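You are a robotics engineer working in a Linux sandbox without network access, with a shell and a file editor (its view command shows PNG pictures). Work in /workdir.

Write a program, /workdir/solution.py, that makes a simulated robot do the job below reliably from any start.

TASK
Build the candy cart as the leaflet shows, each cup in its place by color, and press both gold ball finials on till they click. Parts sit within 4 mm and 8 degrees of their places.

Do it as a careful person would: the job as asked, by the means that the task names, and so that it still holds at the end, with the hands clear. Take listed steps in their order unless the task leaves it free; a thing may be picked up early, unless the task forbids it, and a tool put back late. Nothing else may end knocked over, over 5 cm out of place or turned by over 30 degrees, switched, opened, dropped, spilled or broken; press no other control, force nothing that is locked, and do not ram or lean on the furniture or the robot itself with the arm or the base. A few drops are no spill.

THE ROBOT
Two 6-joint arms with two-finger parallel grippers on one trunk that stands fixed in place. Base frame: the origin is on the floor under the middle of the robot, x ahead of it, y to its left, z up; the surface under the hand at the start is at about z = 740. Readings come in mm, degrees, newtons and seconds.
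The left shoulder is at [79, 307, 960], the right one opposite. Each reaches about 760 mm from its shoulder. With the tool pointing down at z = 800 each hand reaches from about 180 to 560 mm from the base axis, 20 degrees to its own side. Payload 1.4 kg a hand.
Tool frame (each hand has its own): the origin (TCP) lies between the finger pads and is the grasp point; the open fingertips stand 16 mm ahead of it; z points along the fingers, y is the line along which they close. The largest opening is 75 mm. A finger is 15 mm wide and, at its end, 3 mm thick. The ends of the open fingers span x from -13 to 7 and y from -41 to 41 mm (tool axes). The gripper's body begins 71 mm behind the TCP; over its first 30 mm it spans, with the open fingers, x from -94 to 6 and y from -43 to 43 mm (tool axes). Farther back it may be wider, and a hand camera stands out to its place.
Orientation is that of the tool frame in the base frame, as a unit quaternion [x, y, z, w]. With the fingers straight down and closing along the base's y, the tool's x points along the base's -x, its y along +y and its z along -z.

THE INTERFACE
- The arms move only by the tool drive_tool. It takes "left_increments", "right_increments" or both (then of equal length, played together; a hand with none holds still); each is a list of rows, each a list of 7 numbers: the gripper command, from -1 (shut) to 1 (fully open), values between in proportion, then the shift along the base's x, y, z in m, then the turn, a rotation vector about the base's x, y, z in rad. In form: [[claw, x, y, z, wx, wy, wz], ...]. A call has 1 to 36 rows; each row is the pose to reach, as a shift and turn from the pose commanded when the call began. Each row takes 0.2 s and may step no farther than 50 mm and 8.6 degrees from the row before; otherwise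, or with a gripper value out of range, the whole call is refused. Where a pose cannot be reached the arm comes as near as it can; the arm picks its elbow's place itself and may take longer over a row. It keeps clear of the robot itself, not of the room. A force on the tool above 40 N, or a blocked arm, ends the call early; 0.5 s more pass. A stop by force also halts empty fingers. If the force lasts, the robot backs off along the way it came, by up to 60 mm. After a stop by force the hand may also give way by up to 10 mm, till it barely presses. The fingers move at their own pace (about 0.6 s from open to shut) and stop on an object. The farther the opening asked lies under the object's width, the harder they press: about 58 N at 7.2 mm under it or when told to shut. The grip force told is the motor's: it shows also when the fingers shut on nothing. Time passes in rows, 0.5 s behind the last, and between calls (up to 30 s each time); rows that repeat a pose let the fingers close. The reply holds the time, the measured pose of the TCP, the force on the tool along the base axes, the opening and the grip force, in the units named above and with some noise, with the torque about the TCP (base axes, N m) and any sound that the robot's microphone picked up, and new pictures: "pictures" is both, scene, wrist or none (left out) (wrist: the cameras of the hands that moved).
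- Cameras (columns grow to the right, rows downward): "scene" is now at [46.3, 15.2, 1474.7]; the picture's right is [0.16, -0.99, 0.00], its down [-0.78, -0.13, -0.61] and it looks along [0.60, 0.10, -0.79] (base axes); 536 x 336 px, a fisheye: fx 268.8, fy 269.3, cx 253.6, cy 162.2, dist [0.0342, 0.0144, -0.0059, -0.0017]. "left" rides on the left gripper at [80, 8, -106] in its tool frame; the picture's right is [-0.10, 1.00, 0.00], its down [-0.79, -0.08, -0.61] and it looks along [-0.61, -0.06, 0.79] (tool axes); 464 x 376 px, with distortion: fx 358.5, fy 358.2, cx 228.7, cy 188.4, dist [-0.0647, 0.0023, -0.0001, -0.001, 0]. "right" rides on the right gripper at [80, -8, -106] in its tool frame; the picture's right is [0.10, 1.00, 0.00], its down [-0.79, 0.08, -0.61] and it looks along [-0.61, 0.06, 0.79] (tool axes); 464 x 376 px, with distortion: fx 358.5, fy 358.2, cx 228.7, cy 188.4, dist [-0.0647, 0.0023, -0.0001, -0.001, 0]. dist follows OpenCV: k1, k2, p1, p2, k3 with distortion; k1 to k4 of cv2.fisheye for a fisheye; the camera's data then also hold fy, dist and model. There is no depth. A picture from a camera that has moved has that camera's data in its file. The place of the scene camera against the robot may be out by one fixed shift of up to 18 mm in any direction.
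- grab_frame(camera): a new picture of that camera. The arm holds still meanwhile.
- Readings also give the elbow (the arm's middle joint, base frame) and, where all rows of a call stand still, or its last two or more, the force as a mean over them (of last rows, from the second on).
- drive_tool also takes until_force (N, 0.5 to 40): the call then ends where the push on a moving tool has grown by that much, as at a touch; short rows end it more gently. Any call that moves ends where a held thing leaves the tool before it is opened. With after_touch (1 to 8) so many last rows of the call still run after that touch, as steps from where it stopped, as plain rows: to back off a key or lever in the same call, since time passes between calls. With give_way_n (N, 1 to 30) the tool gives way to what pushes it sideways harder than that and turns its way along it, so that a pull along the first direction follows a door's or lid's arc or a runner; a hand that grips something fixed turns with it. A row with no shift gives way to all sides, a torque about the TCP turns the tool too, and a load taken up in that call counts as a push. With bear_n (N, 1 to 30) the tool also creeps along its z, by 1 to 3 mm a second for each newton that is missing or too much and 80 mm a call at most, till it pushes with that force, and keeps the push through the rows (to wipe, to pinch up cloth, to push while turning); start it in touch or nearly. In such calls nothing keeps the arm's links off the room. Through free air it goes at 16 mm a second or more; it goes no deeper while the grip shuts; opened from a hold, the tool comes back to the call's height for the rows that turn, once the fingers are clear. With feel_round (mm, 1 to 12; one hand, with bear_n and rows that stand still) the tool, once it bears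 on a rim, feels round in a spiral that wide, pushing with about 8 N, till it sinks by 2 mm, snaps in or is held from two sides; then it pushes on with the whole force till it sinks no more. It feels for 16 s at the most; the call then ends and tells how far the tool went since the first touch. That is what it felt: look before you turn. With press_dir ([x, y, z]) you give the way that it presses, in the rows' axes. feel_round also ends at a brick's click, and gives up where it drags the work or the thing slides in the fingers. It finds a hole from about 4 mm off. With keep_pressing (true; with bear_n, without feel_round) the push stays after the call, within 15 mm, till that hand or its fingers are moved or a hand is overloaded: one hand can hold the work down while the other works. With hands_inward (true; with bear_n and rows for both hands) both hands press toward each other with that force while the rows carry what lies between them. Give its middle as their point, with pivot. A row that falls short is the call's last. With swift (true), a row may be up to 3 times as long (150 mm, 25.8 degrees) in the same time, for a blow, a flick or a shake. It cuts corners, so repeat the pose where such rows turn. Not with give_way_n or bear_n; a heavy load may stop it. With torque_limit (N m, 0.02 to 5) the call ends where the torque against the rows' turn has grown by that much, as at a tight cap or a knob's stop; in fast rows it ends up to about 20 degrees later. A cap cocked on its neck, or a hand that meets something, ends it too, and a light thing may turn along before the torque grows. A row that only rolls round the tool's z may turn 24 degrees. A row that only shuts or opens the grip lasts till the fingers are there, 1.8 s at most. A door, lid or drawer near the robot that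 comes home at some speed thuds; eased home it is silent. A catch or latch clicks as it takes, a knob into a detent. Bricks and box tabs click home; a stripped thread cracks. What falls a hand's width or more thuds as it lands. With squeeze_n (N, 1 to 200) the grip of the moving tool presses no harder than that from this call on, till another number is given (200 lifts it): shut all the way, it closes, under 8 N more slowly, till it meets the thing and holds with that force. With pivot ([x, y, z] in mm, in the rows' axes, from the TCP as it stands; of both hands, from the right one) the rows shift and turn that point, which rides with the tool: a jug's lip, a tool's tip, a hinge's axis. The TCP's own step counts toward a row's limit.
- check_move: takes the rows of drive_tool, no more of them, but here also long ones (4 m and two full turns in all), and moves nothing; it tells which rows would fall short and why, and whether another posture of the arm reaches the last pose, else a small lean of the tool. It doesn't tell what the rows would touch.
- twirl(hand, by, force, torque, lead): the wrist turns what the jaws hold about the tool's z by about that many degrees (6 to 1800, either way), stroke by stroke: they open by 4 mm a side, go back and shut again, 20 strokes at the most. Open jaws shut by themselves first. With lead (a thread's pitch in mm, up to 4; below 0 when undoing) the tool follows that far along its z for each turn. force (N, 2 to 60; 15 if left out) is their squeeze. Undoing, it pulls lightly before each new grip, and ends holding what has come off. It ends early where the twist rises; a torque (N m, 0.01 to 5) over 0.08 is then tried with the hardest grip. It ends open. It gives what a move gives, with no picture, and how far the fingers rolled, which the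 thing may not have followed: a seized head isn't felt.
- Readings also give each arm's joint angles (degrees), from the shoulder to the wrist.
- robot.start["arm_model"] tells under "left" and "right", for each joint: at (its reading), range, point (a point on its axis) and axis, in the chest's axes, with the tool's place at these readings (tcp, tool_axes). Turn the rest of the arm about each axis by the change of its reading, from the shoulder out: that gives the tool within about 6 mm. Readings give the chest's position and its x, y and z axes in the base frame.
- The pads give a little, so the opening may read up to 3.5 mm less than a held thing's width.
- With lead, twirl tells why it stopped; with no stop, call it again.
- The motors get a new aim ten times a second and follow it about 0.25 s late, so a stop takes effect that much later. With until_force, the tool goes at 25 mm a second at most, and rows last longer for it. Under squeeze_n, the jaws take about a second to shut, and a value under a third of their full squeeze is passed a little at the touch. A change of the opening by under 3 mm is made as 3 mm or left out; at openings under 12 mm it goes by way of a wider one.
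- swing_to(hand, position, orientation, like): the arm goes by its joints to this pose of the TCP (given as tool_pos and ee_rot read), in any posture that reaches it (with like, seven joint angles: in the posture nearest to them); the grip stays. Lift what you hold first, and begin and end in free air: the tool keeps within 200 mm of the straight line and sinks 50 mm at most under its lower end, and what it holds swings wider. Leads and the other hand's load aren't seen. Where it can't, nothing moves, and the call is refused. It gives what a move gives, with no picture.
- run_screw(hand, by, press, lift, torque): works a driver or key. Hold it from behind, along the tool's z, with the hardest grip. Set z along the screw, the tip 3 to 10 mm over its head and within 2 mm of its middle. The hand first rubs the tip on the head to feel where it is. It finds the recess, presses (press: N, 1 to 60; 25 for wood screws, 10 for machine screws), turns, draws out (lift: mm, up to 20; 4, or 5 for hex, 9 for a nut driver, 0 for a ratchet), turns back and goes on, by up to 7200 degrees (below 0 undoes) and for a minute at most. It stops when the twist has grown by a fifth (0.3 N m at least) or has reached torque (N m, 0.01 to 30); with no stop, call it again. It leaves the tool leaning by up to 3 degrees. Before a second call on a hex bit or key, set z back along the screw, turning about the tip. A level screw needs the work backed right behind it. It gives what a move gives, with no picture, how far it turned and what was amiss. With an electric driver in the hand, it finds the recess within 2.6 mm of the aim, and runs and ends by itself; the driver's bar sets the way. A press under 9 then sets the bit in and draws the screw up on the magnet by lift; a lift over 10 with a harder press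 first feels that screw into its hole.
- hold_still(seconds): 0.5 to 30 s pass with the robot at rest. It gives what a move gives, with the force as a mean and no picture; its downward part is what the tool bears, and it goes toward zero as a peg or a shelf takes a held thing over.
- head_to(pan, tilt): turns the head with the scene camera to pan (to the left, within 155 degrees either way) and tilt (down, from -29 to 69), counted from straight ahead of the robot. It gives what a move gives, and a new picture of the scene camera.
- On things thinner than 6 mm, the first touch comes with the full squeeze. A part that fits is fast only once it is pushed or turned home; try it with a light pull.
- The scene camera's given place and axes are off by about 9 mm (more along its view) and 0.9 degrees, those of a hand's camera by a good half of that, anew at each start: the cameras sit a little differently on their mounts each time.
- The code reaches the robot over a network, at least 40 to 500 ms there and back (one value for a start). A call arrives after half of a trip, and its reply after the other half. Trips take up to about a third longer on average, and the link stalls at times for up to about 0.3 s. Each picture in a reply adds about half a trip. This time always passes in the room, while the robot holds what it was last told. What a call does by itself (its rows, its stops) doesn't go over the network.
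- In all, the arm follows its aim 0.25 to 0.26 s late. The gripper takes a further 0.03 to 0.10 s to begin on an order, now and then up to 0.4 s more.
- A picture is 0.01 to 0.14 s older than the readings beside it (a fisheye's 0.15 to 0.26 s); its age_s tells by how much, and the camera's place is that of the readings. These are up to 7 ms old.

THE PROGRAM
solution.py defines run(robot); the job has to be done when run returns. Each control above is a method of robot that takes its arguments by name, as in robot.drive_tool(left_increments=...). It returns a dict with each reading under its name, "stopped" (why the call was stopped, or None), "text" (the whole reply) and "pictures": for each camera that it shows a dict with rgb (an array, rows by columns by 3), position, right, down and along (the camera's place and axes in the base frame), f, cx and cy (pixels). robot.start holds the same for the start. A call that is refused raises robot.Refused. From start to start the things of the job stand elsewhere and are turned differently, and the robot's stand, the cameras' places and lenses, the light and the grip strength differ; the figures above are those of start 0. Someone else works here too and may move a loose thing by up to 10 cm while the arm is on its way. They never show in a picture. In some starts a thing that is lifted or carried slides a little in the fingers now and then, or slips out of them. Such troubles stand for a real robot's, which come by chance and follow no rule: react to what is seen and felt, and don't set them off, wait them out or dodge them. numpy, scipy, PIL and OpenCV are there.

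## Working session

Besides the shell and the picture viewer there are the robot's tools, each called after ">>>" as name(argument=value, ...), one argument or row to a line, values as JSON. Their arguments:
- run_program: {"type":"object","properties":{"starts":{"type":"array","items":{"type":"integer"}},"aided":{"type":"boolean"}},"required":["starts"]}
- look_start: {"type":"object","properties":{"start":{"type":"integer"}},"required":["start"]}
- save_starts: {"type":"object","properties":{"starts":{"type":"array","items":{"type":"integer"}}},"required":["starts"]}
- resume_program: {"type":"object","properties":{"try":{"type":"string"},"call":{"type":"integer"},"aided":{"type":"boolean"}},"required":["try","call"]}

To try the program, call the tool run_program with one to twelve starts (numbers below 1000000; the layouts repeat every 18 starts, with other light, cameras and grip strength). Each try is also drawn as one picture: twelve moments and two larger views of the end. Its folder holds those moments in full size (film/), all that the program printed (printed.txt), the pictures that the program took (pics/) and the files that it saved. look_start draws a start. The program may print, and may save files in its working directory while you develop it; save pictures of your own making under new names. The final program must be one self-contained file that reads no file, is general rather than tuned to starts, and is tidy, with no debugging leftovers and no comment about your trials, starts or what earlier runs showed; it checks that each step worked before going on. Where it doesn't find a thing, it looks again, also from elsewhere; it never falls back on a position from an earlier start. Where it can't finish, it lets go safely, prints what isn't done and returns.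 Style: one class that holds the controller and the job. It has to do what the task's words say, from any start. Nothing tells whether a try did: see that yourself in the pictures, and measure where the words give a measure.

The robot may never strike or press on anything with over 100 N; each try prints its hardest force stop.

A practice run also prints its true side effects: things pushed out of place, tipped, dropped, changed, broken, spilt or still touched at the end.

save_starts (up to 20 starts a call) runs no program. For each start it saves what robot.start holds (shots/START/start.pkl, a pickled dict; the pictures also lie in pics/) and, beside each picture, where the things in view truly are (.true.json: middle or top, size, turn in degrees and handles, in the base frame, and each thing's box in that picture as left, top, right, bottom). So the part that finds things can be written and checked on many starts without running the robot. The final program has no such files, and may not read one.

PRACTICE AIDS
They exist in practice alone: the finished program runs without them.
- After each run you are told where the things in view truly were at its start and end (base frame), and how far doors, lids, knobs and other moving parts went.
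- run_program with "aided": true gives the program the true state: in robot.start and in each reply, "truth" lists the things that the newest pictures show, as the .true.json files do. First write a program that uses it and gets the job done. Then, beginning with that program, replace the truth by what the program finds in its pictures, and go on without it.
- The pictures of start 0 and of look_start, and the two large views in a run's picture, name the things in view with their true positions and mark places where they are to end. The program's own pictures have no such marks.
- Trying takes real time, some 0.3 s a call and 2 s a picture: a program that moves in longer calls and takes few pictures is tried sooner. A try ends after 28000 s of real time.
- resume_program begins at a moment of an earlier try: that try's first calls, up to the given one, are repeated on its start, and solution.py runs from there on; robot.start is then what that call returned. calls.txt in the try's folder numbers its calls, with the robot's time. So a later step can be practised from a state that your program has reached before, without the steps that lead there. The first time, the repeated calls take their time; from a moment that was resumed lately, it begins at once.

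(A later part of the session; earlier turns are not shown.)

```bash
cd /workdir; cat src/q3_look.py src/q4_plan.py
```

```text
    # ------------------------------------------------------------ looking

    def snap(self, camera):
        view = make_view(self.robot.grab_frame(camera=camera)["pictures"][camera])
        view.camera = (camera, "camera")
        if camera in HANDS:
            self.track(camera, view.frame @ inv(self.arms[camera].camera))
            view.valid[int(project(view, carry(self.where(camera, view.camera), SLIDER))[1]):] = False
        elif view.camera not in self.nodes or gap(view.frame, self.where(view.camera))[1] > 5:
            self.add(view.camera, None, view.frame, spread(9, 0.8))
        view.postures = {hand: arm.posture for hand, arm in self.arms.items()}
        return view

    def recall(self, views):
        """Goes through earlier pictures, with the arms as they stood for each."""
        now = {hand: arm.posture for hand, arm in self.arms.items()}
        for view in [*views, None]:
            for hand, posture in (view.postures if view else now).items():
                self.track(hand, chain(self.arms[hand].mounts, posture)[0, 6])
            if view:
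                yield view

    def family(self, name):
        """A thing and all things that go with it."""
        return [name] + [member for other in self.things() if self.nodes[other].parent == name for member in self.family(other)]

    def bodies(self, names, reference):
        bodies = []
        for name in names:
            frame = self.where(name, reference)
            if name in HANDS:
                bodies += [(FINGERS[side], frame @ shift(y=side * self.arms[name].width / 2)) for side in FINGERS]
            else:
                bodies.append((self.nodes[name].kind.mesh, frame))
        return bodies

    def shape(self, name):
        return GRIPPER if name in HANDS else self.nodes[name].kind

    def in_view(self, view, name):
        shape = self.shape(name)
        centre = carry(self.where(name, view.camera), shape.middle)
        return (np.abs(centre[:2]) < centre[2] * view.size / (2 * view.f) + 1.3 * shape.radius).all()

    def scenery(self, view, skip=()):
        """A drawing of what the picture should show, without the skipped things. The arms only hide what is behind them."""
        names = [name for name in (*self.things(), *HANDS) if name not in skip and self.in_view(view, name)]
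        drawn = render(view, self.bodies(names, view.camera))
        drawn.names = [name for name in names for _ in range(2 if name in HANDS else 1)]
        for hand in HANDS:
            for point, radius in self.balls(hand):
                point = carry(inv(self.where(view.camera)), point)
                if radius and point[2] > radius + 15:
                    disc = np.zeros(view.valid.shape, np.uint8)
                    cv2.circle(disc, project(view, point).astype(int).tolist(), int(view.f * radius / point[2]), 1, -1)
                    np.maximum(drawn.near, disc / np.float32(point[2] - radius / 2), out=drawn.near)
        return drawn

    def match(self, view, name, slack=0.0):
        """Fits a thing to a picture. `slack` is doubt to be added for the try."""
        shape, guess = self.shape(name), self.where(name, view.camera)
        centre = carry(guess, shape.middle)
        ray, pixel = guess[:3, :3].T @ unit(centre), norm(centre) / view.f
        size = min(shape.radius, 120) / pixel
        noise = spread(np.hypot(shape.rough, 0.25 * pixel), np.degrees((0.3 + shape.rough / pixel / 2) / size))
        noise[:3, :3] += np.outer(ray, ray) * (np.hypot(0.5, shape.rough / pixel / 2) * norm(centre) / size) ** 2
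        cov = self.doubt(name, view.camera) + noise + slack
        search = min(2.5 * np.sqrt(np.trace(cov[:3, :3]) - ray @ cov[:3, :3] @ ray) / pixel, 60)
        twist = cov[3:, 3:] @ ray / np.sqrt(ray @ cov[3:, 3:] @ ray)
        names = self.family(name) if search > 8 and name not in HANDS else [name]
        parts, behind = self.bodies(names, name), self.scenery(view, names)
        starts = [guess @ turn(k * twist) for k in ((0, -1.2, 1.2) if norm(twist) * size > 4 else (0,))]
        result = max((fit(view, parts, guess, cov, behind, search * (search > 2.5), start) for start in starts), key=merit)
        if search > 8 and result.count:
            result = fit(view, parts, guess, cov, behind, 3, result.frame)
        result.noise = noise
        return result

    def observe(self, view, name, slack=0.0):
        """Takes in where a picture shows a thing. True: it was found; False: it is missing; None: the picture can't tell."""
        result = self.match(view, name, slack)
        if result.count < 20:
            return None
        if merit(result) < (0.7 if name in HANDS else 0.42):
            return False
        self.loosen(name, slack)
        self.correct(name, view.camera, result.frame, result.noise, result.cov)
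        return True

    def shown(self, view):
        """The things that the picture should show, the largest first."""
        drawn = self.scenery(view)
        owners = np.searchsorted(drawn.firsts, drawn.face[drawn.face > 0], "right") - 1
        areas = np.bincount(owners, minlength=len(drawn.names))
        return [drawn.names[k] for k in np.argsort(-areas) if areas[k] > 60 and drawn.names[k] not in (*HANDS, "beam")]

    def take_in(self, view):
        """Takes in all that a picture shows, and returns what it lacks."""
        return [name for name in self.shown(view) if self.observe(view, name) is False]

    def find(self, name, views, area=WORKPLACE):
        """Searches pictures for a thing that lies loose on the table."""
        node, names = self.nodes[name], self.family(name)
        shape, sights, places = node.kind, [], []
        for view in self.recall(views):
            hidden = cv2.dilate(self.scenery(view, names).near, np.ones((5, 5))) > 0
            sights.append((view, self.where(view.camera), np.float32(view.valid & ~hidden)))
        for rest in shape.rests:
            upright = [turned for turned in rest @ shape.turns @ inv(rest) if turned[2, 2] > 0.999]
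            bodies = [(mesh, rest @ frame) for mesh, frame in self.bodies(names, name)]
            period = 360 / len(upright) if len(upright) < 3 else 1
            places += [(score, frame @ rest) for score, frame in sweep(sights, bodies, shape.radius, period, area)]
        tried = []
        for score, frame in places:
            if score > max(0.15, 0.65 * max(score for score, _ in places)):
                self.lay(name, frame)
                fits = [(self.match(view, name), view) for view in self.recall(views) if self.in_view(view, name)]
                edges = sum(merit(result) * result.count for result, _ in fits) / (sum(result.count for result, _ in fits) + 3)
                tried.append((edges, score, frame, fits))
        edges, _, frame, fits = max(tried, key=lambda place: place[0] + place[1] / 2, default=[0] * 4)
        if edges < 0.38:
            self.lay(name, AWAY)
            return False
        self.lay(name, frame, 30, 20)
        fits.sort(key=lambda pair: -pair[0].count * (merit(pair[0]) - 0.3))
        for view in self.recall(view for _, view in fits):
            if view is fits[0][1]:
                self.correct(name, view.camera, fits[0][0].frame, fits[0][0].noise, fits[0][0].cov)
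            else:
                self.observe(view, name)
        return True

    def flat_doubt(self, frame, mm, degrees):
        """The doubt of a thing at a frame that may have slid and turned on a level top."""
        level = adjoint(pose(rotation=frame[:3, :3].T))
        return level @ spread((mm, mm, 0.1), (0.05, 0.05, degrees)) @ level.T

    def lay(self, name, frame, mm=4, degrees=4):
        """Takes a thing to lie on the table, at about this frame."""
        self.add(name, None, frame, self.flat_doubt(frame, mm, degrees), KINDS[name.split()[0]])

    def look(self, camera, *names):
        """Takes a picture in, the named things first. Returns what it tells of each of these."""
        view = self.snap(camera)
        seen = [self.observe(view, name) for name in names]
        for name in self.shown(view):
            if name not in names:
                self.observe(view, name)
        return seen

    def stance(self, hand, swing, reach, height, tilt, lean=0, roll=0):
        """A tool frame, given from the arm's foot and mirrored for the right arm."""
        side = 1 if hand == "left" else -1
        return (shift(*self.arms[hand].foot[:2]) @ turn(Z, -side * swing) @ shift(reach, 0, height)
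                @ turn(X, side * lean) @ turn(Y, -tilt) @ DOWN @ turn(Z, side * roll))

    def park(self, hand):
        self.go(hand, self.stance(hand, *PARK))

    def survey(self):
        """Looks over the table with all three cameras, and finds the kit."""
        for hand in HANDS:
            self.park(hand)
        self.note(self.robot.head_to(pan=0, tilt=55))
        views = [self.snap("scene")]
        for hand in HANDS:
            for stance in SURVEY[hand]:
                self.go(hand, self.stance(hand, *stance))
                views.append(self.snap(hand))
                self.observe(views[-1], hand)
            self.park(hand)
        for name in LARGE + SMALL:
            self.lay(name, AWAY)
        for name, (holder, frame) in PACKED.items():
            self.add(name, holder, frame, spread(0.7, (1, 13 if "wheel" in name else 0.5, 0.5)), KINDS[name.split()[0]])
        for name in LARGE:
            self.find(name, views[:1])
        for view in self.recall(views[1:]):
            self.take_in(view)
        for name in SMALL:
            self.find(name, views)

    # ------------------------------------------------------------ planning

    def outline(self, hand, postures, opening=None):
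        """Balls that enclose an arm at these postures, and its gripper at an opening: their places and their radii."""
        frames = chain(self.mounts(hand), postures)
        parts = [(carry_all(frames[:, link], place[None]), [radius]) for link, place, radius in self.arms[hand].balls]
        if opening is not None:
            places, radii = gripper_balls(round(opening))
            parts.append((carry_all(frames[:, 6], places), radii))
        return np.concatenate([points for points, _ in parts], 1), np.concatenate([radii for _, radii in parts])

    def balls(self, hand):
        points, radii = self.outline(hand, self.arms[hand].posture, self.arms[hand].width)
        return list(zip(points[0], radii))

    def layout(self):
        """The frames of all things that no hand holds."""
        held = [member for hand in HANDS for member in self.family(hand)]
        return {name: self.where(name) for name in self.things() if name not in held}

    def blocks(self, layout, skip=None):
        return [FLOOR] + [(frame @ place, size) for name, frame in layout.items() if name != skip
                          for place, size in self.nodes[name].kind.blocks]

    def options(self, hand, name, frame, out, layout, play):
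        """The cost of each grip at each turn of a thing at a frame, where it is to be taken or left."""
        shape, blocks = self.nodes[name].kind, self.blocks(layout, name)
        stations = grip_stations(shape, frame, out)
        postures, room = self.postures(hand, stations)
        costs = penalty(room.reshape(stations.shape[:3]).min(2)) + [[grip.cost / 2] for grip in shape.grips]
        costs += crowding(shape, frame, stations, blocks, play, np.isfinite(costs))
        good = np.isfinite(costs)
        postures = postures.reshape(*costs.shape, 5, 6)[good][:, ::2].reshape(-1, 6)
        costs[good] += penalty(clearance(*self.outline(hand, postures), blocks).reshape(-1, 3).min(1))
        return costs

    def best_way(self, name, goal, out, layout):
        """The best way to bring a thing to a goal in one grip."""
        shape, best = self.nodes[name].kind, SimpleNamespace(cost=np.inf)
        for hand in HANDS:
            take = self.options(hand, name, layout[name], LIFT * Z, layout, WIDE)
            leave = self.options(hand, name, goal, out, layout, LOOSE) if np.isfinite(take).any() else take
            for grip, takes, leaves in zip(shape.grips, take, leave):
                if takes.min() + leaves.min() < best.cost:
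                    taken, left = shape.turns[takes.argmin()], shape.turns[leaves.argmin()]
                    best = SimpleNamespace(cost=takes.min() + leaves.min(), hand=hand, name=name, grip=grip,
                                           hold=taken @ grip.frame, turned=left @ inv(taken))
        return best

    def pairing(self, names, seats, layout):
        """Shares like parts among their seats: the cost, and the pairs (name, seat) in their best order."""
        plans = []
        for order in itertools.permutations(names):
            cost, then = 0, dict(layout)
            for name, place in zip(order, seats):
                base = then[place.base]
                cost += min(self.best_way(name, base @ place.frame, base[:3, :3] @ place.out, then).cost, DETOUR)
                then[name] = base @ place.frame
            plans.append((cost, list(zip(order, seats))))
        return min(plans, key=lambda plan: plan[0])

    def site_costs(self, sites, part, seats, cart, layout):
        """What a step of the leaflet would cost in reach, with the deck at each of the sites."""
        shape, names = KINDS[part], NAMES.get(part, [part])
        table = np.full((len(sites), len(names), len(seats)), np.inf)
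        takes = {hand: np.array([self.options(hand, name, layout[name], LIFT * Z, layout, WIDE).min(1) for name in names]) for hand in HANDS}
        for k, place in enumerate(seats):
            frame = cart.get(place.base, shift(z=TABLE + 66)) @ place.frame
            stations = grip_stations(shape, frame, place.out)
            snug = crowding(shape, frame, stations, self.blocks(cart), LOOSE)
            for hand, take in takes.items():
                grips, turns = np.nonzero(np.isfinite(snug) & np.isfinite(take).any(0)[:, None])
                if len(grips):
                    room = self.postures(hand, sites[:, None, None] @ stations[grips, turns][:, 2::2])[1]
                    costs = penalty(room.reshape(len(sites), -1, 2).min(2)) + snug[grips, turns]
                    table[:, :, k] = np.minimum(table[:, :, k], (costs[:, None] + take[:, grips]).min(2))
            cart[names[k]] = frame
        table = np.minimum(table, DETOUR)
        return np.minimum(np.einsum("kii->k", table), np.einsum("kii->k", table[:, ::-1]))

    def choose_site(self):
        """The place for the deck from which the arms reach all seats best."""
        layout, high = self.layout(), shift(z=TABLE + 66)
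        here = shift(*layout["deck"][:2, 3]) @ turn(Z, heading(layout["deck"]))
        sites = np.array([here] + [shift(x, y) @ turn(Z, yaw) for x in range(270, 520, 20) for y in range(-140, 160, 20) for yaw in range(0, 360, 15)])
        rims = [carry(place.frame @ pose(part * place.out), KINDS["wheel"].hull) for place in LEAFLET["wheel"] for part in (0, 0.5, 1)]
        footprint = np.vstack(rims + [KINDS["deck"].hull])
        footprint = carry(high, footprint[np.unique(np.round(footprint / 12), axis=0, return_index=True)[1]])
        costs = 3 * penalty(clearance(carry_all(sites, footprint), 0, self.blocks(layout, "deck")[1:]) - 5)
        columns = [drum(radius + 10, TABLE, TABLE + 200, *(carry(layout[name], point))[:2]) for name in layout
                   if name.split()[0] in ("pin", "ball", "handle", "teal", "orange", "purple")
                   for radius, point in [(self.nodes[name].kind.radius, self.nodes[name].kind.middle)]]
        costs += np.clip(25 - clearance(carry_all(sites, footprint), 0, columns), 0, 50) / 10
        cart = {}
        for part, seats in {"deck": [seat(SAME, LIFT)], **LEAFLET}.items():
            alive = np.flatnonzero(costs < costs.min() + 1.2 * DETOUR)
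            costs[np.setdiff1d(np.arange(len(sites)), alive)] = np.inf
            costs[alive] += self.site_costs(sites[alive], part, seats, cart, layout) * ((alive > 0) | (part != "deck"))
        tried = []
        while len(tried) < 12 and np.isfinite(costs.min()) and sum(cost < costs.min() + 8 for cost, _ in tried) < 2:
            site = sites[costs.argmin()]
            costs[(norm(sites[:, :3, 3] - site[:3, 3], axis=1) < 35) & (sites[:, :2, 0] @ site[:2, 0] > 0.9)] = np.inf
            stays = np.allclose(site, here)
            tried.append((self.rehearse(None if stays else site @ high, layout), None if stays else site @ high))
        return min(tried, key=lambda pair: pair[0], default=(0, None))[1]

    def rehearse(self, site, layout):
        """The cost of the whole job, with the deck first moved to a site."""
        cost, layout = 0, dict(layout)
        if site is not None:
            cost, layout["deck"] = self.best_way("deck", site, LIFT * Z, layout).cost, site
        for part, seats in LEAFLET.items() if np.isfinite(cost) else ():
            more, pairs = self.pairing(NAMES[part], seats, layout)
            layout.update({name: layout[place.base] @ place.frame for name, place in pairs})
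            cost += more
        return cost

    def load(self, hand):
        """The thing in a hand, or None."""
        return next((name for name in self.things() if self.nodes[name].parent == hand), None)

    def margins(self, hand, postures, blocks):
        """How far an arm and its load keep from blocks at these postures; a cup may not tip, either."""
        arm, name = self.arms[hand], self.load(hand)
        free = clearance(*self.outline(hand, postures, max(arm.opening, arm.width)), blocks)
        if name:
            shape, frames = self.nodes[name].kind, chain(self.mounts(hand), postures)[:, 6] @ self.where(name, hand)
            free = np.minimum(free, clearance(carry_all(frames, shape.hull), 0, blocks))
            free[frames[:, 2, 2] < np.cos(np.radians(shape.tips))] = -FAR
        return free

    def route(self, hand, goal, margin):
        """Postures that lead to a goal and keep a margin from everything, or None."""
        arm, other = self.arms[hand], HANDS[hand == "left"]
        blocks = self.blocks(self.layout()) + [(pose(point), [0, 0, 0, 0, radius + 10]) for point, radius in self.balls(other) if radius]
        line, vias = chain(self.mounts(hand), np.linspace(arm.posture, goal, 5))[:, 6], []
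        for tool, up, back, tip in itertools.product(line, (0, 25, 60, 110, 170), (0, 60, 140), (0, 18, 40)):
            outward = unit([*(tool[:2, 3] - arm.foot[:2]), 0])
            vias.append(pose(tool[:3, 3] + up * Z - back * outward) @ turn(np.cross(outward, Z), tip) @ pose(rotation=tool[:3, :3]))
        vias, room = self.postures(hand, vias + list(line[::4] @ shift(z=-30)))
        vias, at_ends = vias[room > 2], self.margins(hand, np.array([arm.posture, goal]), blocks)

        def clear(postures):
            away = norm(chain(self.mounts(hand), postures)[:, 6, None, :3, 3] - line[::4, :3, 3], axis=2)
            return self.margins(hand, postures, blocks) > np.minimum((np.minimum(at_ends, 12) - 2 + away / 5).min(1), margin)

        stops = np.vstack([arm.posture, goal, vias[clear(vias)] if len(vias) else vias])
        lengths = norm((stops[:, None] - stops) * [1, 1, 1, 0.6, 0.5, 0.3], axis=2) + 5
        checked = set()
        while len(checked) < 400:
            before, path = dijkstra(lengths, indices=0, return_predecessors=True)[1], [1]
            if before[1] < 0:
                break
            while path[0]:
                path.insert(0, before[path[0]])
            for a, b in zip(path, path[1:]):
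                if (a, b) not in checked and not clear(np.array(self.divide(hand, stops[[a, b]], 12, 3))).all():
                    lengths[a, b] = lengths[b, a] = np.inf
                checked.add((a, b))
            if np.isfinite(lengths[path[:-1], path[1:]]).all():
                return stops[path[1:]]
        return None

    def go(self, hand, tool):
        """Takes the tool to a frame, round whatever is in the way."""
        (goal,), (room,) = self.postures(hand, tool)
        for margin in (25, 12) if room > 0 else ():
            path = self.route(hand, goal, margin)
            if path is not None:
                self.expect(not self.follow(hand, np.repeat(path, 2, axis=0))["halted"], f"the {hand} arm was held up")
                return
        self.expect(False, f"the {hand} arm has no free way")
```

```bash
cd /workdir; cat src/p2_mesh.py src/p3_vision.py src/p5_arm.py
```

```text
# ---------------------------------------------------------------- building shapes
# A face is (outlines, colour): the first outline runs anticlockwise, the others are holes.

def ring(radius, x=0.0, y=0.0, count=24, start=0, end=None):
    angles = np.radians(np.arange(count) * 360 / count if end is None else np.linspace(start, end, count))
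    return np.c_[x + radius * np.cos(angles), y + radius * np.sin(angles)]


def oblong(length, width, x=0.0, y=0.0, corner=0.0):
    signs = ((1, 1), (-1, 1), (-1, -1), (1, -1))
    return np.vstack([ring(corner, x + a * (length / 2 - corner), y + b * (width / 2 - corner),
                           5 if corner else 1, 90 * k, 90 * k + 90) for k, (a, b) in enumerate(signs)])


def mirrored(half):
    """A whole outline from its right half, which runs upward."""
    half = np.array(half, float)
    return np.vstack([half, (half[half[:, 0] > 0] * [-1, 1])[::-1]])


def at_height(outline, z):
    return np.c_[outline, np.full(len(outline), z)]


def prism(outline, low, high, colour, rim=None, holes=()):
    outlines = [np.array(outline, float)] + [np.array(hole, float)[::-1] for hole in holes]
    faces = [([at_height(o, high) for o in outlines], colour),
             ([at_height(o[::-1], low) for o in outlines], colour)]
    for o in outlines:
        for a, b in zip(o, np.roll(o, -1, axis=0)):
            faces.append(([np.array([[*a, low], [*b, low], [*b, high], [*a, high]])], rim or colour))
    return faces


def lathe(profile, colour, count=24):
    """A turned body from (radius, height) points, which run upward on its outside."""
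    faces = []
    for (r0, z0), (r1, z1) in zip(profile, profile[1:]):
        a, b = at_height(ring(r0, count=count), z0), at_height(ring(r1, count=count), z1)
        if z0 == z1:
            outlines = [a, b[::-1]] if r0 > r1 else [b[::-1], a]
            faces.append((outlines[:2 if min(r0, r1) else 1], colour))
        else:
            faces += [([np.array([a[k - 1], a[k], b[k], b[k - 1]])], colour) for k in range(count)]
    return faces


def placed(frame, faces):
    return [([carry(frame, o) for o in outlines], colour) for outlines, colour in faces]


def solid(faces):
    """Joins faces into a mesh that knows its edges and its smooth patches."""
    index, points, loops, normals, owners = {}, [], [], [], {}
    for number, (outlines, _) in enumerate(faces):
        loops.append([])
        for outline in outlines:
            loop = [index.setdefault(tuple(key), len(index)) for key in np.round(outline * 100).astype(int)]
            for k, point in zip(loop, outline):
                if k == len(points):
                    points.append(point)
            loops[-1].append(np.array(loop))
            for a, b in zip(loop, loop[1:] + loop[:1]):
                if a != b:
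                    owners.setdefault((min(a, b), max(a, b)), []).append(number)
        normals.append(np.cross(outlines[0], np.roll(outlines[0], -1, axis=0)).sum(0))
    points, normals = np.array(points), unit(normals)
    colours = np.array([colour for _, colour in faces], float)
    ends = np.array(list(owners))
    sides = np.array([(o[0], o[-1]) for o in owners.values()])
    one, two = sides.T
    smooth = ((normals[one] * normals[two]).sum(1) > 0.82) & (colours[one] == colours[two]).all(1) & (one != two)
    links = coo_matrix((np.ones(smooth.sum()), (one[smooth], two[smooth])), (len(faces),) * 2)
    return SimpleNamespace(points=points, loops=loops, normals=normals, colours=colours, ends=ends, sides=sides,
                           anchors=points[[face[0][0] for face in loops]], smooth=smooth,
                           patches=connected_components(links, directed=False)[1],
                           corners=np.concatenate([face[0] for face in loops]),
                           starts=np.cumsum([0] + [len(face[0]) for face in loops[:-1]]))


# ---------------------------------------------------------------- fitting shapes to pictures
# A body is (mesh, frame), with the frame given in the camera's axes.

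MAT = (84, 104, 87)


def make_view(picture):
    """A picture without its lens distortion, with the gradients that the edge fits need."""
    height, width = picture["rgb"].shape[:2]
    lens = np.array([[picture["f"], 0, picture["cx"]], [0, picture.get("fy", picture["f"]), picture["cy"]], [0, 0, 1.0]])
    dist = np.array(picture.get("dist", np.zeros(5)), float)
    fisheye = picture.get("model") == "fisheye"
    f = picture["f"] * (1.15 if fisheye else 1)
    size = (int(width * 1.6), int(height * 1.45)) if fisheye else (width + 16, height + 12)
    centre = np.array([picture["cx"] / width * size[0], picture["cy"] / height * size[1]])
    pinhole = np.array([[f, 0, centre[0]], [0, f, centre[1]], [0, 0, 1.0]])
    u, v = (cv2.fisheye if fisheye else cv2).initUndistortRectifyMap(lens, dist, np.eye(3), pinhole, size, cv2.CV_32FC1)
    image = cv2.remap(picture["rgb"].astype(np.float32), u, v, cv2.INTER_CUBIC, borderMode=cv2.BORDER_REPLICATE)
    image = cv2.GaussianBlur(np.maximum(image, 0), (0, 0), 0.7)
    level = cv2.GaussianBlur(image.mean(2), (0, 0), 2.0)[..., None] + 20
    slopes = [cv2.Scharr(image, cv2.CV_32F, a, 1 - a) / 32 for a in (1, 0)]
    axes = Rotation.from_matrix(np.array([picture[k] for k in ("right", "down", "along")]).T).as_matrix()
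    return SimpleNamespace(image=image, level=level, slopes=slopes, f=f, centre=centre, size=np.array(size),
                           valid=(u > 1) & (u < width - 2) & (v > 1) & (v < height - 2),
                           frame=pose(picture["position"], axes))


def project(view, points):
    return points[..., :2] / np.maximum(points[..., 2:], 1.0) * view.f + view.centre


def rays(view, pixels):
    flat = (np.asarray(pixels, float) - view.centre) / view.f
    return np.concatenate([flat, np.ones(flat.shape[:-1] + (1,))], -1)


def pick(image, pixels):
    """Values of an image between its pixels."""
    flat = pixels.reshape(len(pixels), -1, 2).astype(np.float32)
    values = cv2.remap(image, flat, None, cv2.INTER_LINEAR, borderMode=cv2.BORDER_REPLICATE)
    return values.reshape(pixels.shape[:-1] + (-1,))


def render(view, bodies, onto=None):
    """Draws bodies: for each pixel its nearness (1 / depth) and the face seen there (0 is the bare table)."""
    if onto is None:
        onto = SimpleNamespace(near=np.zeros(view.valid.shape, np.float32), face=np.zeros(view.valid.shape, np.int32),
                               colours=np.array([MAT], float), patches=np.zeros(1, int))
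    near, seen, colours, patches, firsts = onto.near.copy(), onto.face.copy(), [onto.colours], [onto.patches], []
    across, down = [((np.arange(n) - c) / view.f).astype(np.float32) for n, c in zip(view.size, view.centre)]
    for mesh, frame in bodies:
        first = sum(map(len, patches))
        firsts.append(first)
        points, normals = carry(frame, mesh.points), mesh.normals @ frame[:3, :3].T
        offsets = (normals * carry(frame, mesh.anchors)).sum(1)
        colours.append(mesh.colours * (0.48 + 0.52 * np.maximum(normals @ view.frame[2, :3], -0.2))[:, None])
        patches.append(mesh.patches + first)
        pixels = np.c_[project(view, points), points[:, 2]]
        low, high = [op.reduceat(pixels[mesh.corners], mesh.starts) for op in (np.minimum, np.maximum)]
        boxes = np.c_[np.maximum(low[:, :2], 0), np.minimum(high[:, :2] + 2, view.size)].astype(int)
        fine = np.round(np.clip(pixels[:, :2], -3e4, 3e4) * 16).astype(np.int32)
        for k in np.flatnonzero((offsets < 0) & (low[:, 2] > 8) & (boxes[:, :2] < boxes[:, 2:]).all(1)):
            x0, y0, x1, y1 = boxes[k]
            mask = np.zeros((y1 - y0, x1 - x0), np.uint8)
            cv2.fillPoly(mask, [fine[loop] - (16 * x0, 16 * y0) for loop in mesh.loops[k]], 1, shift=4)
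            a, b, c = (normals[k] / offsets[k]).tolist()
            nearness = np.minimum((a * across[x0:x1] + c) + b * down[y0:y1, None], 1 / low[k, 2])
            front = (nearness > near[y0:y1, x0:x1]) & mask.view(bool)
            near[y0:y1, x0:x1][front] = nearness[front]
            seen[y0:y1, x0:x1][front] = first + k
    return SimpleNamespace(near=near, face=seen, colours=np.vstack(colours), patches=np.concatenate(patches), firsts=firsts)


def tinted(colours):
    """Colours with their tint enlarged, since light and shade change it least."""
    grey = colours.mean(-1, keepdims=True)
    return grey + 2.5 * (colours - grey)


def visible_edges(view, bodies, drawn, spacing):
    """Points along the edges that the drawing shows, with their normals and the step in colour expected there."""
    found = []
    for (mesh, frame), first in zip(bodies, drawn.firsts):
        points = carry(frame, mesh.points)
        front = ((mesh.normals @ frame[:3, :3].T) * carry(frame, mesh.anchors)).sum(1) < 0
        one, two = front[mesh.sides.T]
        edges = np.flatnonzero(np.where(mesh.smooth, one != two, one | two) & (points[mesh.ends, 2] > 8).all(1))
        a, b = points[mesh.ends[edges].T]
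        runs = project(view, b) - project(view, a)
        lengths = np.minimum(norm(runs, axis=1), 900) + 1e-6
        marks = np.arange(spacing / 2, lengths.sum(), spacing)
        k = np.searchsorted(np.cumsum(lengths), marks)
        part = 1 - (np.cumsum(lengths)[k] - marks) / lengths[k]
        spots = a[k] + part[:, None] * (b - a)[k]
        normals = unit(runs[k, ::-1] * [1, -1])
        beside = np.round(project(view, spots) + np.array([-1.7, 1.7])[:, None, None] * normals).astype(int)
        u, v = np.clip(beside, 0, view.size - 1).transpose(2, 0, 1)
        faces = drawn.face[v, u]
        patches, own = drawn.patches[faces], mesh.patches[mesh.sides[edges[k]].T] + first
        mine = (patches == own[0]) | (patches == own[1])
        keep = (view.valid[v, u] & (drawn.near[v, u] * (spots[:, 2] - np.where(mine, 12, 3)) < 1)).all(0)
        keep &= (patches[0] != patches[1]) & mine.any(0)
        colours = drawn.colours[faces]
        step = tinted(colours[1] - colours[0]) / (colours.mean((0, 2))[:, None] + 20)
        found.append([value[keep] for value in (spots, normals, step, edges[k], part)])
    spots, normals, step, edges, part = map(np.concatenate, zip(*found))
    return SimpleNamespace(spots=spots, normals=normals, step=step, edges=edges, part=part)


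def edge_strength(view, edges, pixels):
    """How well the picture shows each edge at its row of pixels (0 to 1), and the size of the gradient there."""
    gx, gy = pick(view.slopes[0], pixels), pick(view.slopes[1], pixels)
    nx, ny = edges.normals.T[:, :, None, None]
    across, along = tinted(gx * nx + gy * ny), tinted(gy * nx - gx * ny)
    size = np.sqrt((across ** 2).sum(2)) + 1e-6
    contrast = size / pick(view.level, pixels)[..., 0]
    agreement = (across * unit(edges.step)[:, None]).sum(2) / size
    doubt = 0.1 + 0.6 * np.exp(-(edges.step ** 2).sum(1) / 0.25)[:, None]
    straight = size ** 2 / (size ** 2 + 2 * (along ** 2).sum(2))
    return contrast ** 2 / (contrast ** 2 + 0.006) * straight * (doubt + (1 - doubt) * np.clip(agreement + 0.3, 0, 1)), size


def edge_peaks(view, edges, reach):
    """The three likeliest places of each edge along its normal: offsets in pixels, and strengths."""
    offsets = np.arange(-reach - 1, reach + 2.0)
    pixels = project(view, edges.spots)[:, None] + offsets[:, None] * edges.normals[:, None]
    strength, size = edge_strength(view, edges, pixels)
    before, here, after = size[:, :-2], size[:, 1:-1], size[:, 2:]
    strength = strength[:, 1:-1] * ((here >= before) & (here > after))
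    places = offsets[1:-1] + np.clip((after - before) / (2 * np.maximum(2 * here - before - after, 1e-6)), -0.5, 0.5)
    best = np.argsort(-strength, axis=1)[:, :3]
    return np.take_along_axis(places, best, 1), np.take_along_axis(strength, best, 1)


def edge_jacobian(view, frame, local, normals):
    """How far each edge point moves along its normal for a step of the frame."""
    points = carry(frame, local)
    slope = np.c_[normals, -(normals * points[:, :2]).sum(1) / points[:, 2]] * (view.f / points[:, 2:])
    slope = slope @ frame[:3, :3]
    return np.c_[slope, np.cross(local, slope)]


def match_weights(misses, strengths, width):
    """Shares each edge among its peaks: the mean miss and how much it counts."""
    likely = strengths * np.exp(-0.5 * (misses / width) ** 2)
    total = likely.sum(1) + 1e-9
    return (likely * misses).sum(1) / total, total / (total + 0.25)


def settle(view, edges, drawn_at, frame, guess, stiffness, reach):
    """Moves a frame till the edges, which were drawn at another frame, lie on the picture's."""
    local = carry(inv(drawn_at), edges.spots)
    edges = SimpleNamespace(spots=carry(frame, local), normals=edges.normals, step=edges.step)
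    origin = project(view, edges.spots)
    places, strengths = edge_peaks(view, edges, reach)
    for width in np.geomspace(max(reach / 2, 1.2), 0.8, 4 + reach):
        now = ((project(view, carry(frame, local)) - origin) * edges.normals).sum(1)
        misses, weights = match_weights(places - now[:, None], strengths, width)
        jacobian = edge_jacobian(view, frame, local, edges.normals)
        weighted = jacobian.T * weights / (1.5 * width) ** 2
        information = weighted @ jacobian + stiffness
        frame = moved(frame, np.linalg.solve(information, weighted @ misses + stiffness @ step_between(frame, guess)))
    off = step_between(frame, guess)
    hits = (strengths * np.exp(-0.5 * (places - now[:, None]) ** 2)).max(1)
    return SimpleNamespace(frame=frame, cov=inv(information), score=hits.mean(), count=len(hits), strain=off @ stiffness @ off)


def best_shifts(view, edges, reach, count):
    """The shifts in the picture at which the edges match best."""
    stride = 2 if reach > 8 else 1
    steps = np.arange(-(reach // stride), reach // stride + 1) * stride
    shifts = np.stack(np.meshgrid(steps, steps), -1).reshape(-1, 2)
    some = np.linspace(0, len(edges.spots) - 1, min(len(edges.spots), 130)).astype(int)
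    few = SimpleNamespace(normals=edges.normals[some], step=edges.step[some])
    scores = edge_strength(view, few, project(view, edges.spots[some])[:, None] + shifts)[0].mean(0)
    table = cv2.GaussianBlur(scores.reshape(len(steps), -1), (0, 0), 0.7)
    peaks = np.flatnonzero(table == cv2.dilate(table, np.ones((5, 5))))
    return shifts[peaks[np.argsort(-table.ravel()[peaks])[:count]]]


def merit(result):
    return result.score - 0.004 * result.strain


def fit(view, parts, guess, cov, behind=None, search=0, start=None):
    """Fits rigid parts, each a (mesh, place), whose common frame is near `guess` with covariance `cov`.

    `behind` is a drawing of everything else; `search` is how many pixels the guess may be off.
    The result holds the frame, its covariance and a score: the share of the edges that were found.
    """
    stiffness = inv(cov)
    result = SimpleNamespace(frame=guess if start is None else start)
    for k, reach in enumerate((12, 6, 4, 3)[0 if search > 15 else 1 if search else 2:]):
        frame = result.frame
        bodies = [(mesh, frame @ place) for mesh, place in parts]
        edges = visible_edges(view, bodies, render(view, bodies, behind), 3.0)
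        if len(edges.spots) < 8:
            return SimpleNamespace(frame=guess, cov=cov, score=0.0, count=0, strain=0.0)
        starts = [frame]
        if search and not k:
            depth = np.median(edges.spots[:, 2])
            starts = [shift(*(s * depth / view.f)) @ frame for s in best_shifts(view, edges, int(search), 4)]
        result = max((settle(view, edges, frame, begin, guess, stiffness, reach) for begin in starts), key=merit)
    return result


# ---------------------------------------------------------------- searching the table by colour

WORKPLACE = np.array([(165, -580), (860, 580)])


def likeness(view, colour):
    """How much each pixel looks like a colour (0 to 1). The picture is first balanced on the green mat."""
    if not hasattr(view, "tones"):
        logs = np.log(view.image + 10)
        excess = np.where(view.valid, logs[..., 1] - np.maximum(logs[..., 0], logs[..., 2]), -1)
        green = excess >= min(0.06, np.percentile(excess, 97))
        view.tones, view.likeness = logs - (np.median(logs[green], 0) - np.log(np.add(MAT, 10))).astype(np.float32), {}
    if colour not in view.likeness:
        miss = view.tones - np.log(np.float32(colour) + 10)
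        light, leeway = miss.mean(2), 0.012 + 0.25 * np.log(np.add(colour, 10) / np.add(MAT, 10)).var().item()
        busy = (cv2.blur(light ** 2, (5, 5)) - cv2.blur(light, (5, 5)) ** 2) / 0.01 if colour == MAT else 0
        view.likeness[colour] = np.exp(-miss.var(2) / leeway - light ** 2 / 0.4 - busy)
    return view.likeness[colour]


def probes(bodies, radius):
    """Points that tell bodies from above, as (x, y, z, colour, inside): some on them, and some around them."""
    cell, far = max(radius / 50, 0.7), 2e4
    view = SimpleNamespace(f=far / cell, centre=np.array([110, 110]), size=np.array([221, 221]),
                           valid=np.ones((221, 221), bool), frame=shift(z=far) @ turn(X, 180))
    drawn = render(view, [(mesh, inv(view.frame) @ frame) for mesh, frame in bodies])
    away, (rows, columns) = distance_transform_edt(drawn.face == 0, return_indices=True)
    found = []
    for inside, mask, count in ((True, away == 0, 60), (False, np.abs(away * cell - 6 - radius / 20) < cell, 30)):
        v, u = np.nonzero(mask)
        for k in np.random.default_rng(0).permutation(len(v))[:count]:
            nearest = rows[v[k], u[k]], columns[v[k], u[k]]
            colour = tuple(np.round(drawn.colours[drawn.face[nearest]] / 12) * 12)
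            found.append((cell * (u[k] - 110), cell * (110 - v[k]), 6 * round((far - 1 / drawn.near[nearest]) / 6), colour, inside))
    return found


def sweep(sights, bodies, radius, period, area):
    """The likeliest places of bodies on the table, as (score, frame). A sight is (view, camera frame, open pixels)."""
    cell = np.clip(radius / 14, 2.5, 8)
    border = int(2.2 * radius / cell) + 4
    inner = (np.ptp(area, axis=0) / cell).astype(int)
    corner, maps, points = area[0] - border * cell, {}, probes(bodies, radius)
    for key in {point[2:] for point in points}:
        z, colour, inside = key
        total = np.zeros((*(inner[::-1] + 2 * border), 2), np.float32)
        for view, camera, clear in sights:
            plane = (inv(camera) @ [[cell, 0, corner[0]], [0, cell, corner[1]], [0, 0, z], [0, 0, 1]])[:3]
            plane = np.vstack([view.f * plane[:2] + np.outer(view.centre, plane[2]), plane[2]])
            evidence = (likeness(view, colour) - likeness(view, MAT)) * clear * (1 if inside else -1)
            total += cv2.warpPerspective(np.dstack([evidence, clear]), plane, total.shape[1::-1], flags=cv2.WARP_INVERSE_MAP | cv2.INTER_LINEAR)
        maps[key] = total[..., 0] / np.maximum(total[..., 1], min(len(sights), 1.6))
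    yaws, scores = np.arange(0, period, np.clip(500 / radius, 4, 20)), []
    for yaw in yaws:
        parts = np.zeros((2, *inner[::-1]), np.float32)
        for point in points:
            u, v = np.round(turn(Z, yaw)[:2, :2] @ point[:2] / cell).astype(int) + border
            parts[int(point[4])] += maps[point[2:]][v:v + inner[1], u:u + inner[0]]
        scores.append(parts[1] / 90 + np.minimum(parts[0] / 90, parts[1] / 120))
    scores, places = np.array(scores), []
    for _ in range(6):
        k, v, u = np.unravel_index(scores.argmax(), scores.shape)
        places.append((scores[k, v, u], shift(*area[0] + cell * np.array([u, v])) @ turn(Z, yaws[k])))
        near = int(max(radius / 4, 14) / cell)
        scores[np.abs(wrap(yaws - yaws[k], period)) < 50, max(v - near, 0):v + near + 1, max(u - near, 0):u + near + 1] = -1
    return places


# ---------------------------------------------------------------- the arms

HANDS = ("left", "right")
JOINTS = [0, 1, 3, 4, 5, 6]
FAR, HOVER = 60.0, 10.0


def read_tool(reply, hand):
    return pose(reply[hand + "_tool_pos"], Rotation.from_quat(reply[hand + "_ee_rot"]).as_matrix())


def chain(mounts, postures):
    """The frames of the six links and of the tool, for each row of joint angles."""
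    frames, frame = [], SAME
    for mount, angles in zip(mounts, np.radians(np.atleast_2d(postures)).T):
        spin = np.tile(SAME, (len(angles), 1, 1))
        spin[:, 0, 0] = spin[:, 1, 1] = np.cos(angles)
        spin[:, 1, 0], spin[:, 0, 1] = np.sin(angles), -np.sin(angles)
        frame = frame @ mount @ spin
        frames.append(frame)
    return np.stack(frames + [frame @ mounts[6]], 1)


def bends(arm, tools):
    """The six angles by which an arm of the drawn size is bent when its tool is at these frames."""
    wrist = tools[:, :3, :3] @ arm.wrist + tools[:, :3, 3] - arm.foot
    swing = np.arctan2(wrist[:, 1], wrist[:, 0])
    outward = np.c_[np.cos(swing), np.sin(swing), np.zeros(len(swing))]
    across, along = tools[:, :3, 0], tools[:, :3, 2]
    pitch = np.arctan2((along * outward).sum(1), -along[:, 2])
    side = np.arcsin(np.clip(outward[:, 0] * along[:, 1] - outward[:, 1] * along[:, 0], -1, 1))
    inward = -np.cos(pitch)[:, None] * outward - np.sin(pitch)[:, None] * Z
    roll = np.arctan2((across * np.cross(along, inward)).sum(1), (across * inward).sum(1))
    offset, upper, fore, link = arm.lengths
    out, up = norm(wrist[:, :2], axis=1) - offset - link * np.sin(pitch), wrist[:, 2] + link * np.cos(pitch)
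    span = np.hypot(out, up)
    elbow = np.arccos(np.clip((upper ** 2 + fore ** 2 - span ** 2) / (2 * upper * fore), -1, 1))
    shoulder = np.arctan2(up, out) + np.arccos(np.clip((upper ** 2 + span ** 2 - fore ** 2) / (2 * upper * span), -1, 1))
    return np.degrees(np.c_[swing, shoulder, elbow, pitch - shoulder - elbow, side, roll])


def solve(arm, mounts, tools):
    """Joint angles for these tool frames, and how many degrees they keep from the joints' ends (below 0: out of reach)."""
    aims = tools = np.reshape(tools, (-1, 4, 4))
    middle = arm.limits.mean(1)
    for _ in range(4):
        postures = wrap(arm.start + arm.signs * (bends(arm, aims) - arm.bent) - middle) + middle
        miss = inv(chain(mounts, postures)[:, 6]) @ tools
        aims = aims @ miss
    room = np.minimum(postures - arm.limits[:, 0], arm.limits[:, 1] - postures).min(1)
    return postures, np.where(norm(miss[:, :3, 3], axis=1) < 1, room, -99)


def make_arm(start, hand):
    """An arm's chain of mounts, and balls that enclose it as (link, place on the link, radius)."""
    model, chest = start["arm_model"][hand], pose(start["chest position"], np.transpose(start["chest axes"]))
    posture, points = np.array(model["at"])[JOINTS], carry(chest, model["point"])[JOINTS]
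    axes = unit(np.array(model["axis"])[JOINTS] @ chest[:3, :3].T)
    tool = chest @ pose(model["tcp"], Rotation.from_matrix(np.transpose(model["tool_axes"])).as_matrix())
    links = [pose(point) @ aligning(Z, axis) for point, axis in zip(points, axes)]
    mounts = [inv(a) @ b @ turn(Z, -angle) for a, b, angle in zip([SAME] + links, links + [tool], [*posture, 0])]
    _, shoulder, elbow, knuckle, motor, housing = points
    wrist, foot = housing + axes[5] * (axes[5] @ (motor - housing)), np.r_[points[0, :2], shoulder[2]]
    arm = SimpleNamespace(mounts=mounts, start=posture, limits=np.array(model["range"])[JOINTS], foot=foot,
                          wrist=carry(inv(tool), wrist), lengths=norm(np.diff([foot, shoulder, elbow, knuckle, wrist], axis=0), axis=1))
    arm.bent = bends(arm, tool[None])[0]
    arm.signs = np.sign(np.diag(wrap(bends(arm, chain(mounts, posture + np.eye(6))[:, 6]) - arm.bent)))
    rise = np.cross(unit(knuckle - elbow), axes[2])
    balls = [(1, shoulder + part * (elbow - shoulder), 46) for part in np.linspace(0, 1, 6)]
    balls += [(2, elbow + part * (knuckle - elbow) + 60 * (1 - part) * rise, 46) for part in np.linspace(0, 1, 7)]
    balls += [(3, wrist + 1.3 * (motor - wrist), 42), (3, (knuckle + motor) / 2, 42), (3, wrist, 40)]
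    arm.balls = [(link, carry(inv(links[link]), point), radius) for link, point, radius in balls]
    return arm


@functools.cache
def gripper_balls(opening):
    """Balls that enclose the gripper and its camera, with points over the fingers: their places and their radii."""
    balls = [(x, y, -80, 22) for x in (-76, -44, -12) for y in (-32, 0, 32)]
    balls += [(x, side * (opening / 2 + 10), -68, 17) for x in (-78, -55, -32, -9) for side in (-1, 1)]
    balls += [(-44, 0, -135, 36), (-44, 0, -108, 36), (5, 0, -128, 14), (30, 0, -124, 14), (55, 0, -120, 15), (86, 0, -114, 27)]
    sections = finger_sections(opening)[::-1]
    for z in (15.3, 14, 10, 5, 0, -6, -12, -19, -27, -36, -46, -58):
        corners = np.array([[np.interp(-z, -sections[:, 0, 2], values) for values in corner.T] for corner in sections.transpose(1, 0, 2)])
        count = int(np.ceil((corners[1, 0] - corners[0, 0]) / 9)) + 1
        points = np.vstack([np.linspace(corners[2], corners[3], count), np.linspace(corners[0], corners[1], count)[::2]])
        balls += [(x, side * y, z, 0) for x, y, z in points for side in (-1, 1)]
    return np.array(balls)[:, :3], np.array(balls)[:, 3]


def grip_stations(shape, frame, out):
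    """Tool frames by grip and turn for a thing at a frame: on it, drawn back from it, and with it moved by `out`."""
    tools = frame @ shape.turns[None] @ np.array([grip.frame for grip in shape.grips])[:, None]
    backs = np.array([[shift(z=-part * (grip.depth + HOVER)) for part in (0, 0.35, 1)] for grip in shape.grips])
    lifts = np.array([pose(part * out) for part in (0.5, 1)])
    return np.concatenate([tools[:, :, None] @ backs[:, None], lifts @ tools[:, :, None]], 2)


def penalty(margin):
    """The cost of keeping only so many mm or degrees from a limit."""
    return np.where(margin > 1, 4 / np.maximum(margin, 1), np.inf)


def crowding(shape, frame, stations, blocks, play, wanted=True):
    """The cost of how near the gripper, opened by `play`, comes to blocks at the stations of each grip and turn."""
    costs, own = np.full(stations.shape[:2], np.inf), [(frame @ place, size) for place, size in shape.blocks]
    for width in {grip.width for grip in shape.grips}:
        chosen = np.isinf(costs) & wanted & np.array([grip.width == width for grip in shape.grips])[:, None]
        places, radii = gripper_balls(round(min(width + play, 75)))
        points = carry_all(stations[chosen].reshape(-1, 4, 4), places)
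        touching = clearance(points, radii, own).reshape(-1, 5)[:, :3].min(1) < 1
        costs[chosen] = penalty(clearance(points, radii, blocks).reshape(-1, 5).min(1) * ~touching)
    return costs


def clearance(points, radii, blocks):
    """For each row of balls, the least distance to any block (FAR at the most)."""
    flat, sizes = points.reshape(-1, 3), np.broadcast_to(radii, points.shape[:2]).ravel()
    least, low, high = np.full(len(flat), FAR), flat.T - sizes - FAR / 2, flat.T + sizes + FAR / 2
    lowest, highest = low.min(1, initial=1e9), high.max(1, initial=-1e9)
    for frame, (a, b, c, corner, puff) in blocks:
        extent = np.abs(frame[:3, :3]) @ [a + corner, b + corner, c] + puff
        first, last = frame[:3, 3] - extent, frame[:3, 3] + extent
        if (first < highest).all() and (last > lowest).all():
            near = np.flatnonzero((low[2] < last[2]) & (high[1] > first[1]) & (low[1] < last[1]))
            near = near[(high[0, near] > first[0]) & (low[0, near] < last[0])]
            x, y, z = (np.abs((flat[near] - frame[:3, 3]) @ frame[:3, :3]) - [a, b, c]).T
            side = np.hypot(np.maximum(x, 0), np.maximum(y, 0)) + np.minimum(np.maximum(x, y), 0) - corner
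            distance = np.hypot(np.maximum(side, 0), np.maximum(z, 0)) + np.minimum(np.maximum(side, z), 0)
            least[near] = np.minimum(least[near], distance - puff - sizes[near])
    return least.reshape(points.shape[:2]).min(1)
```

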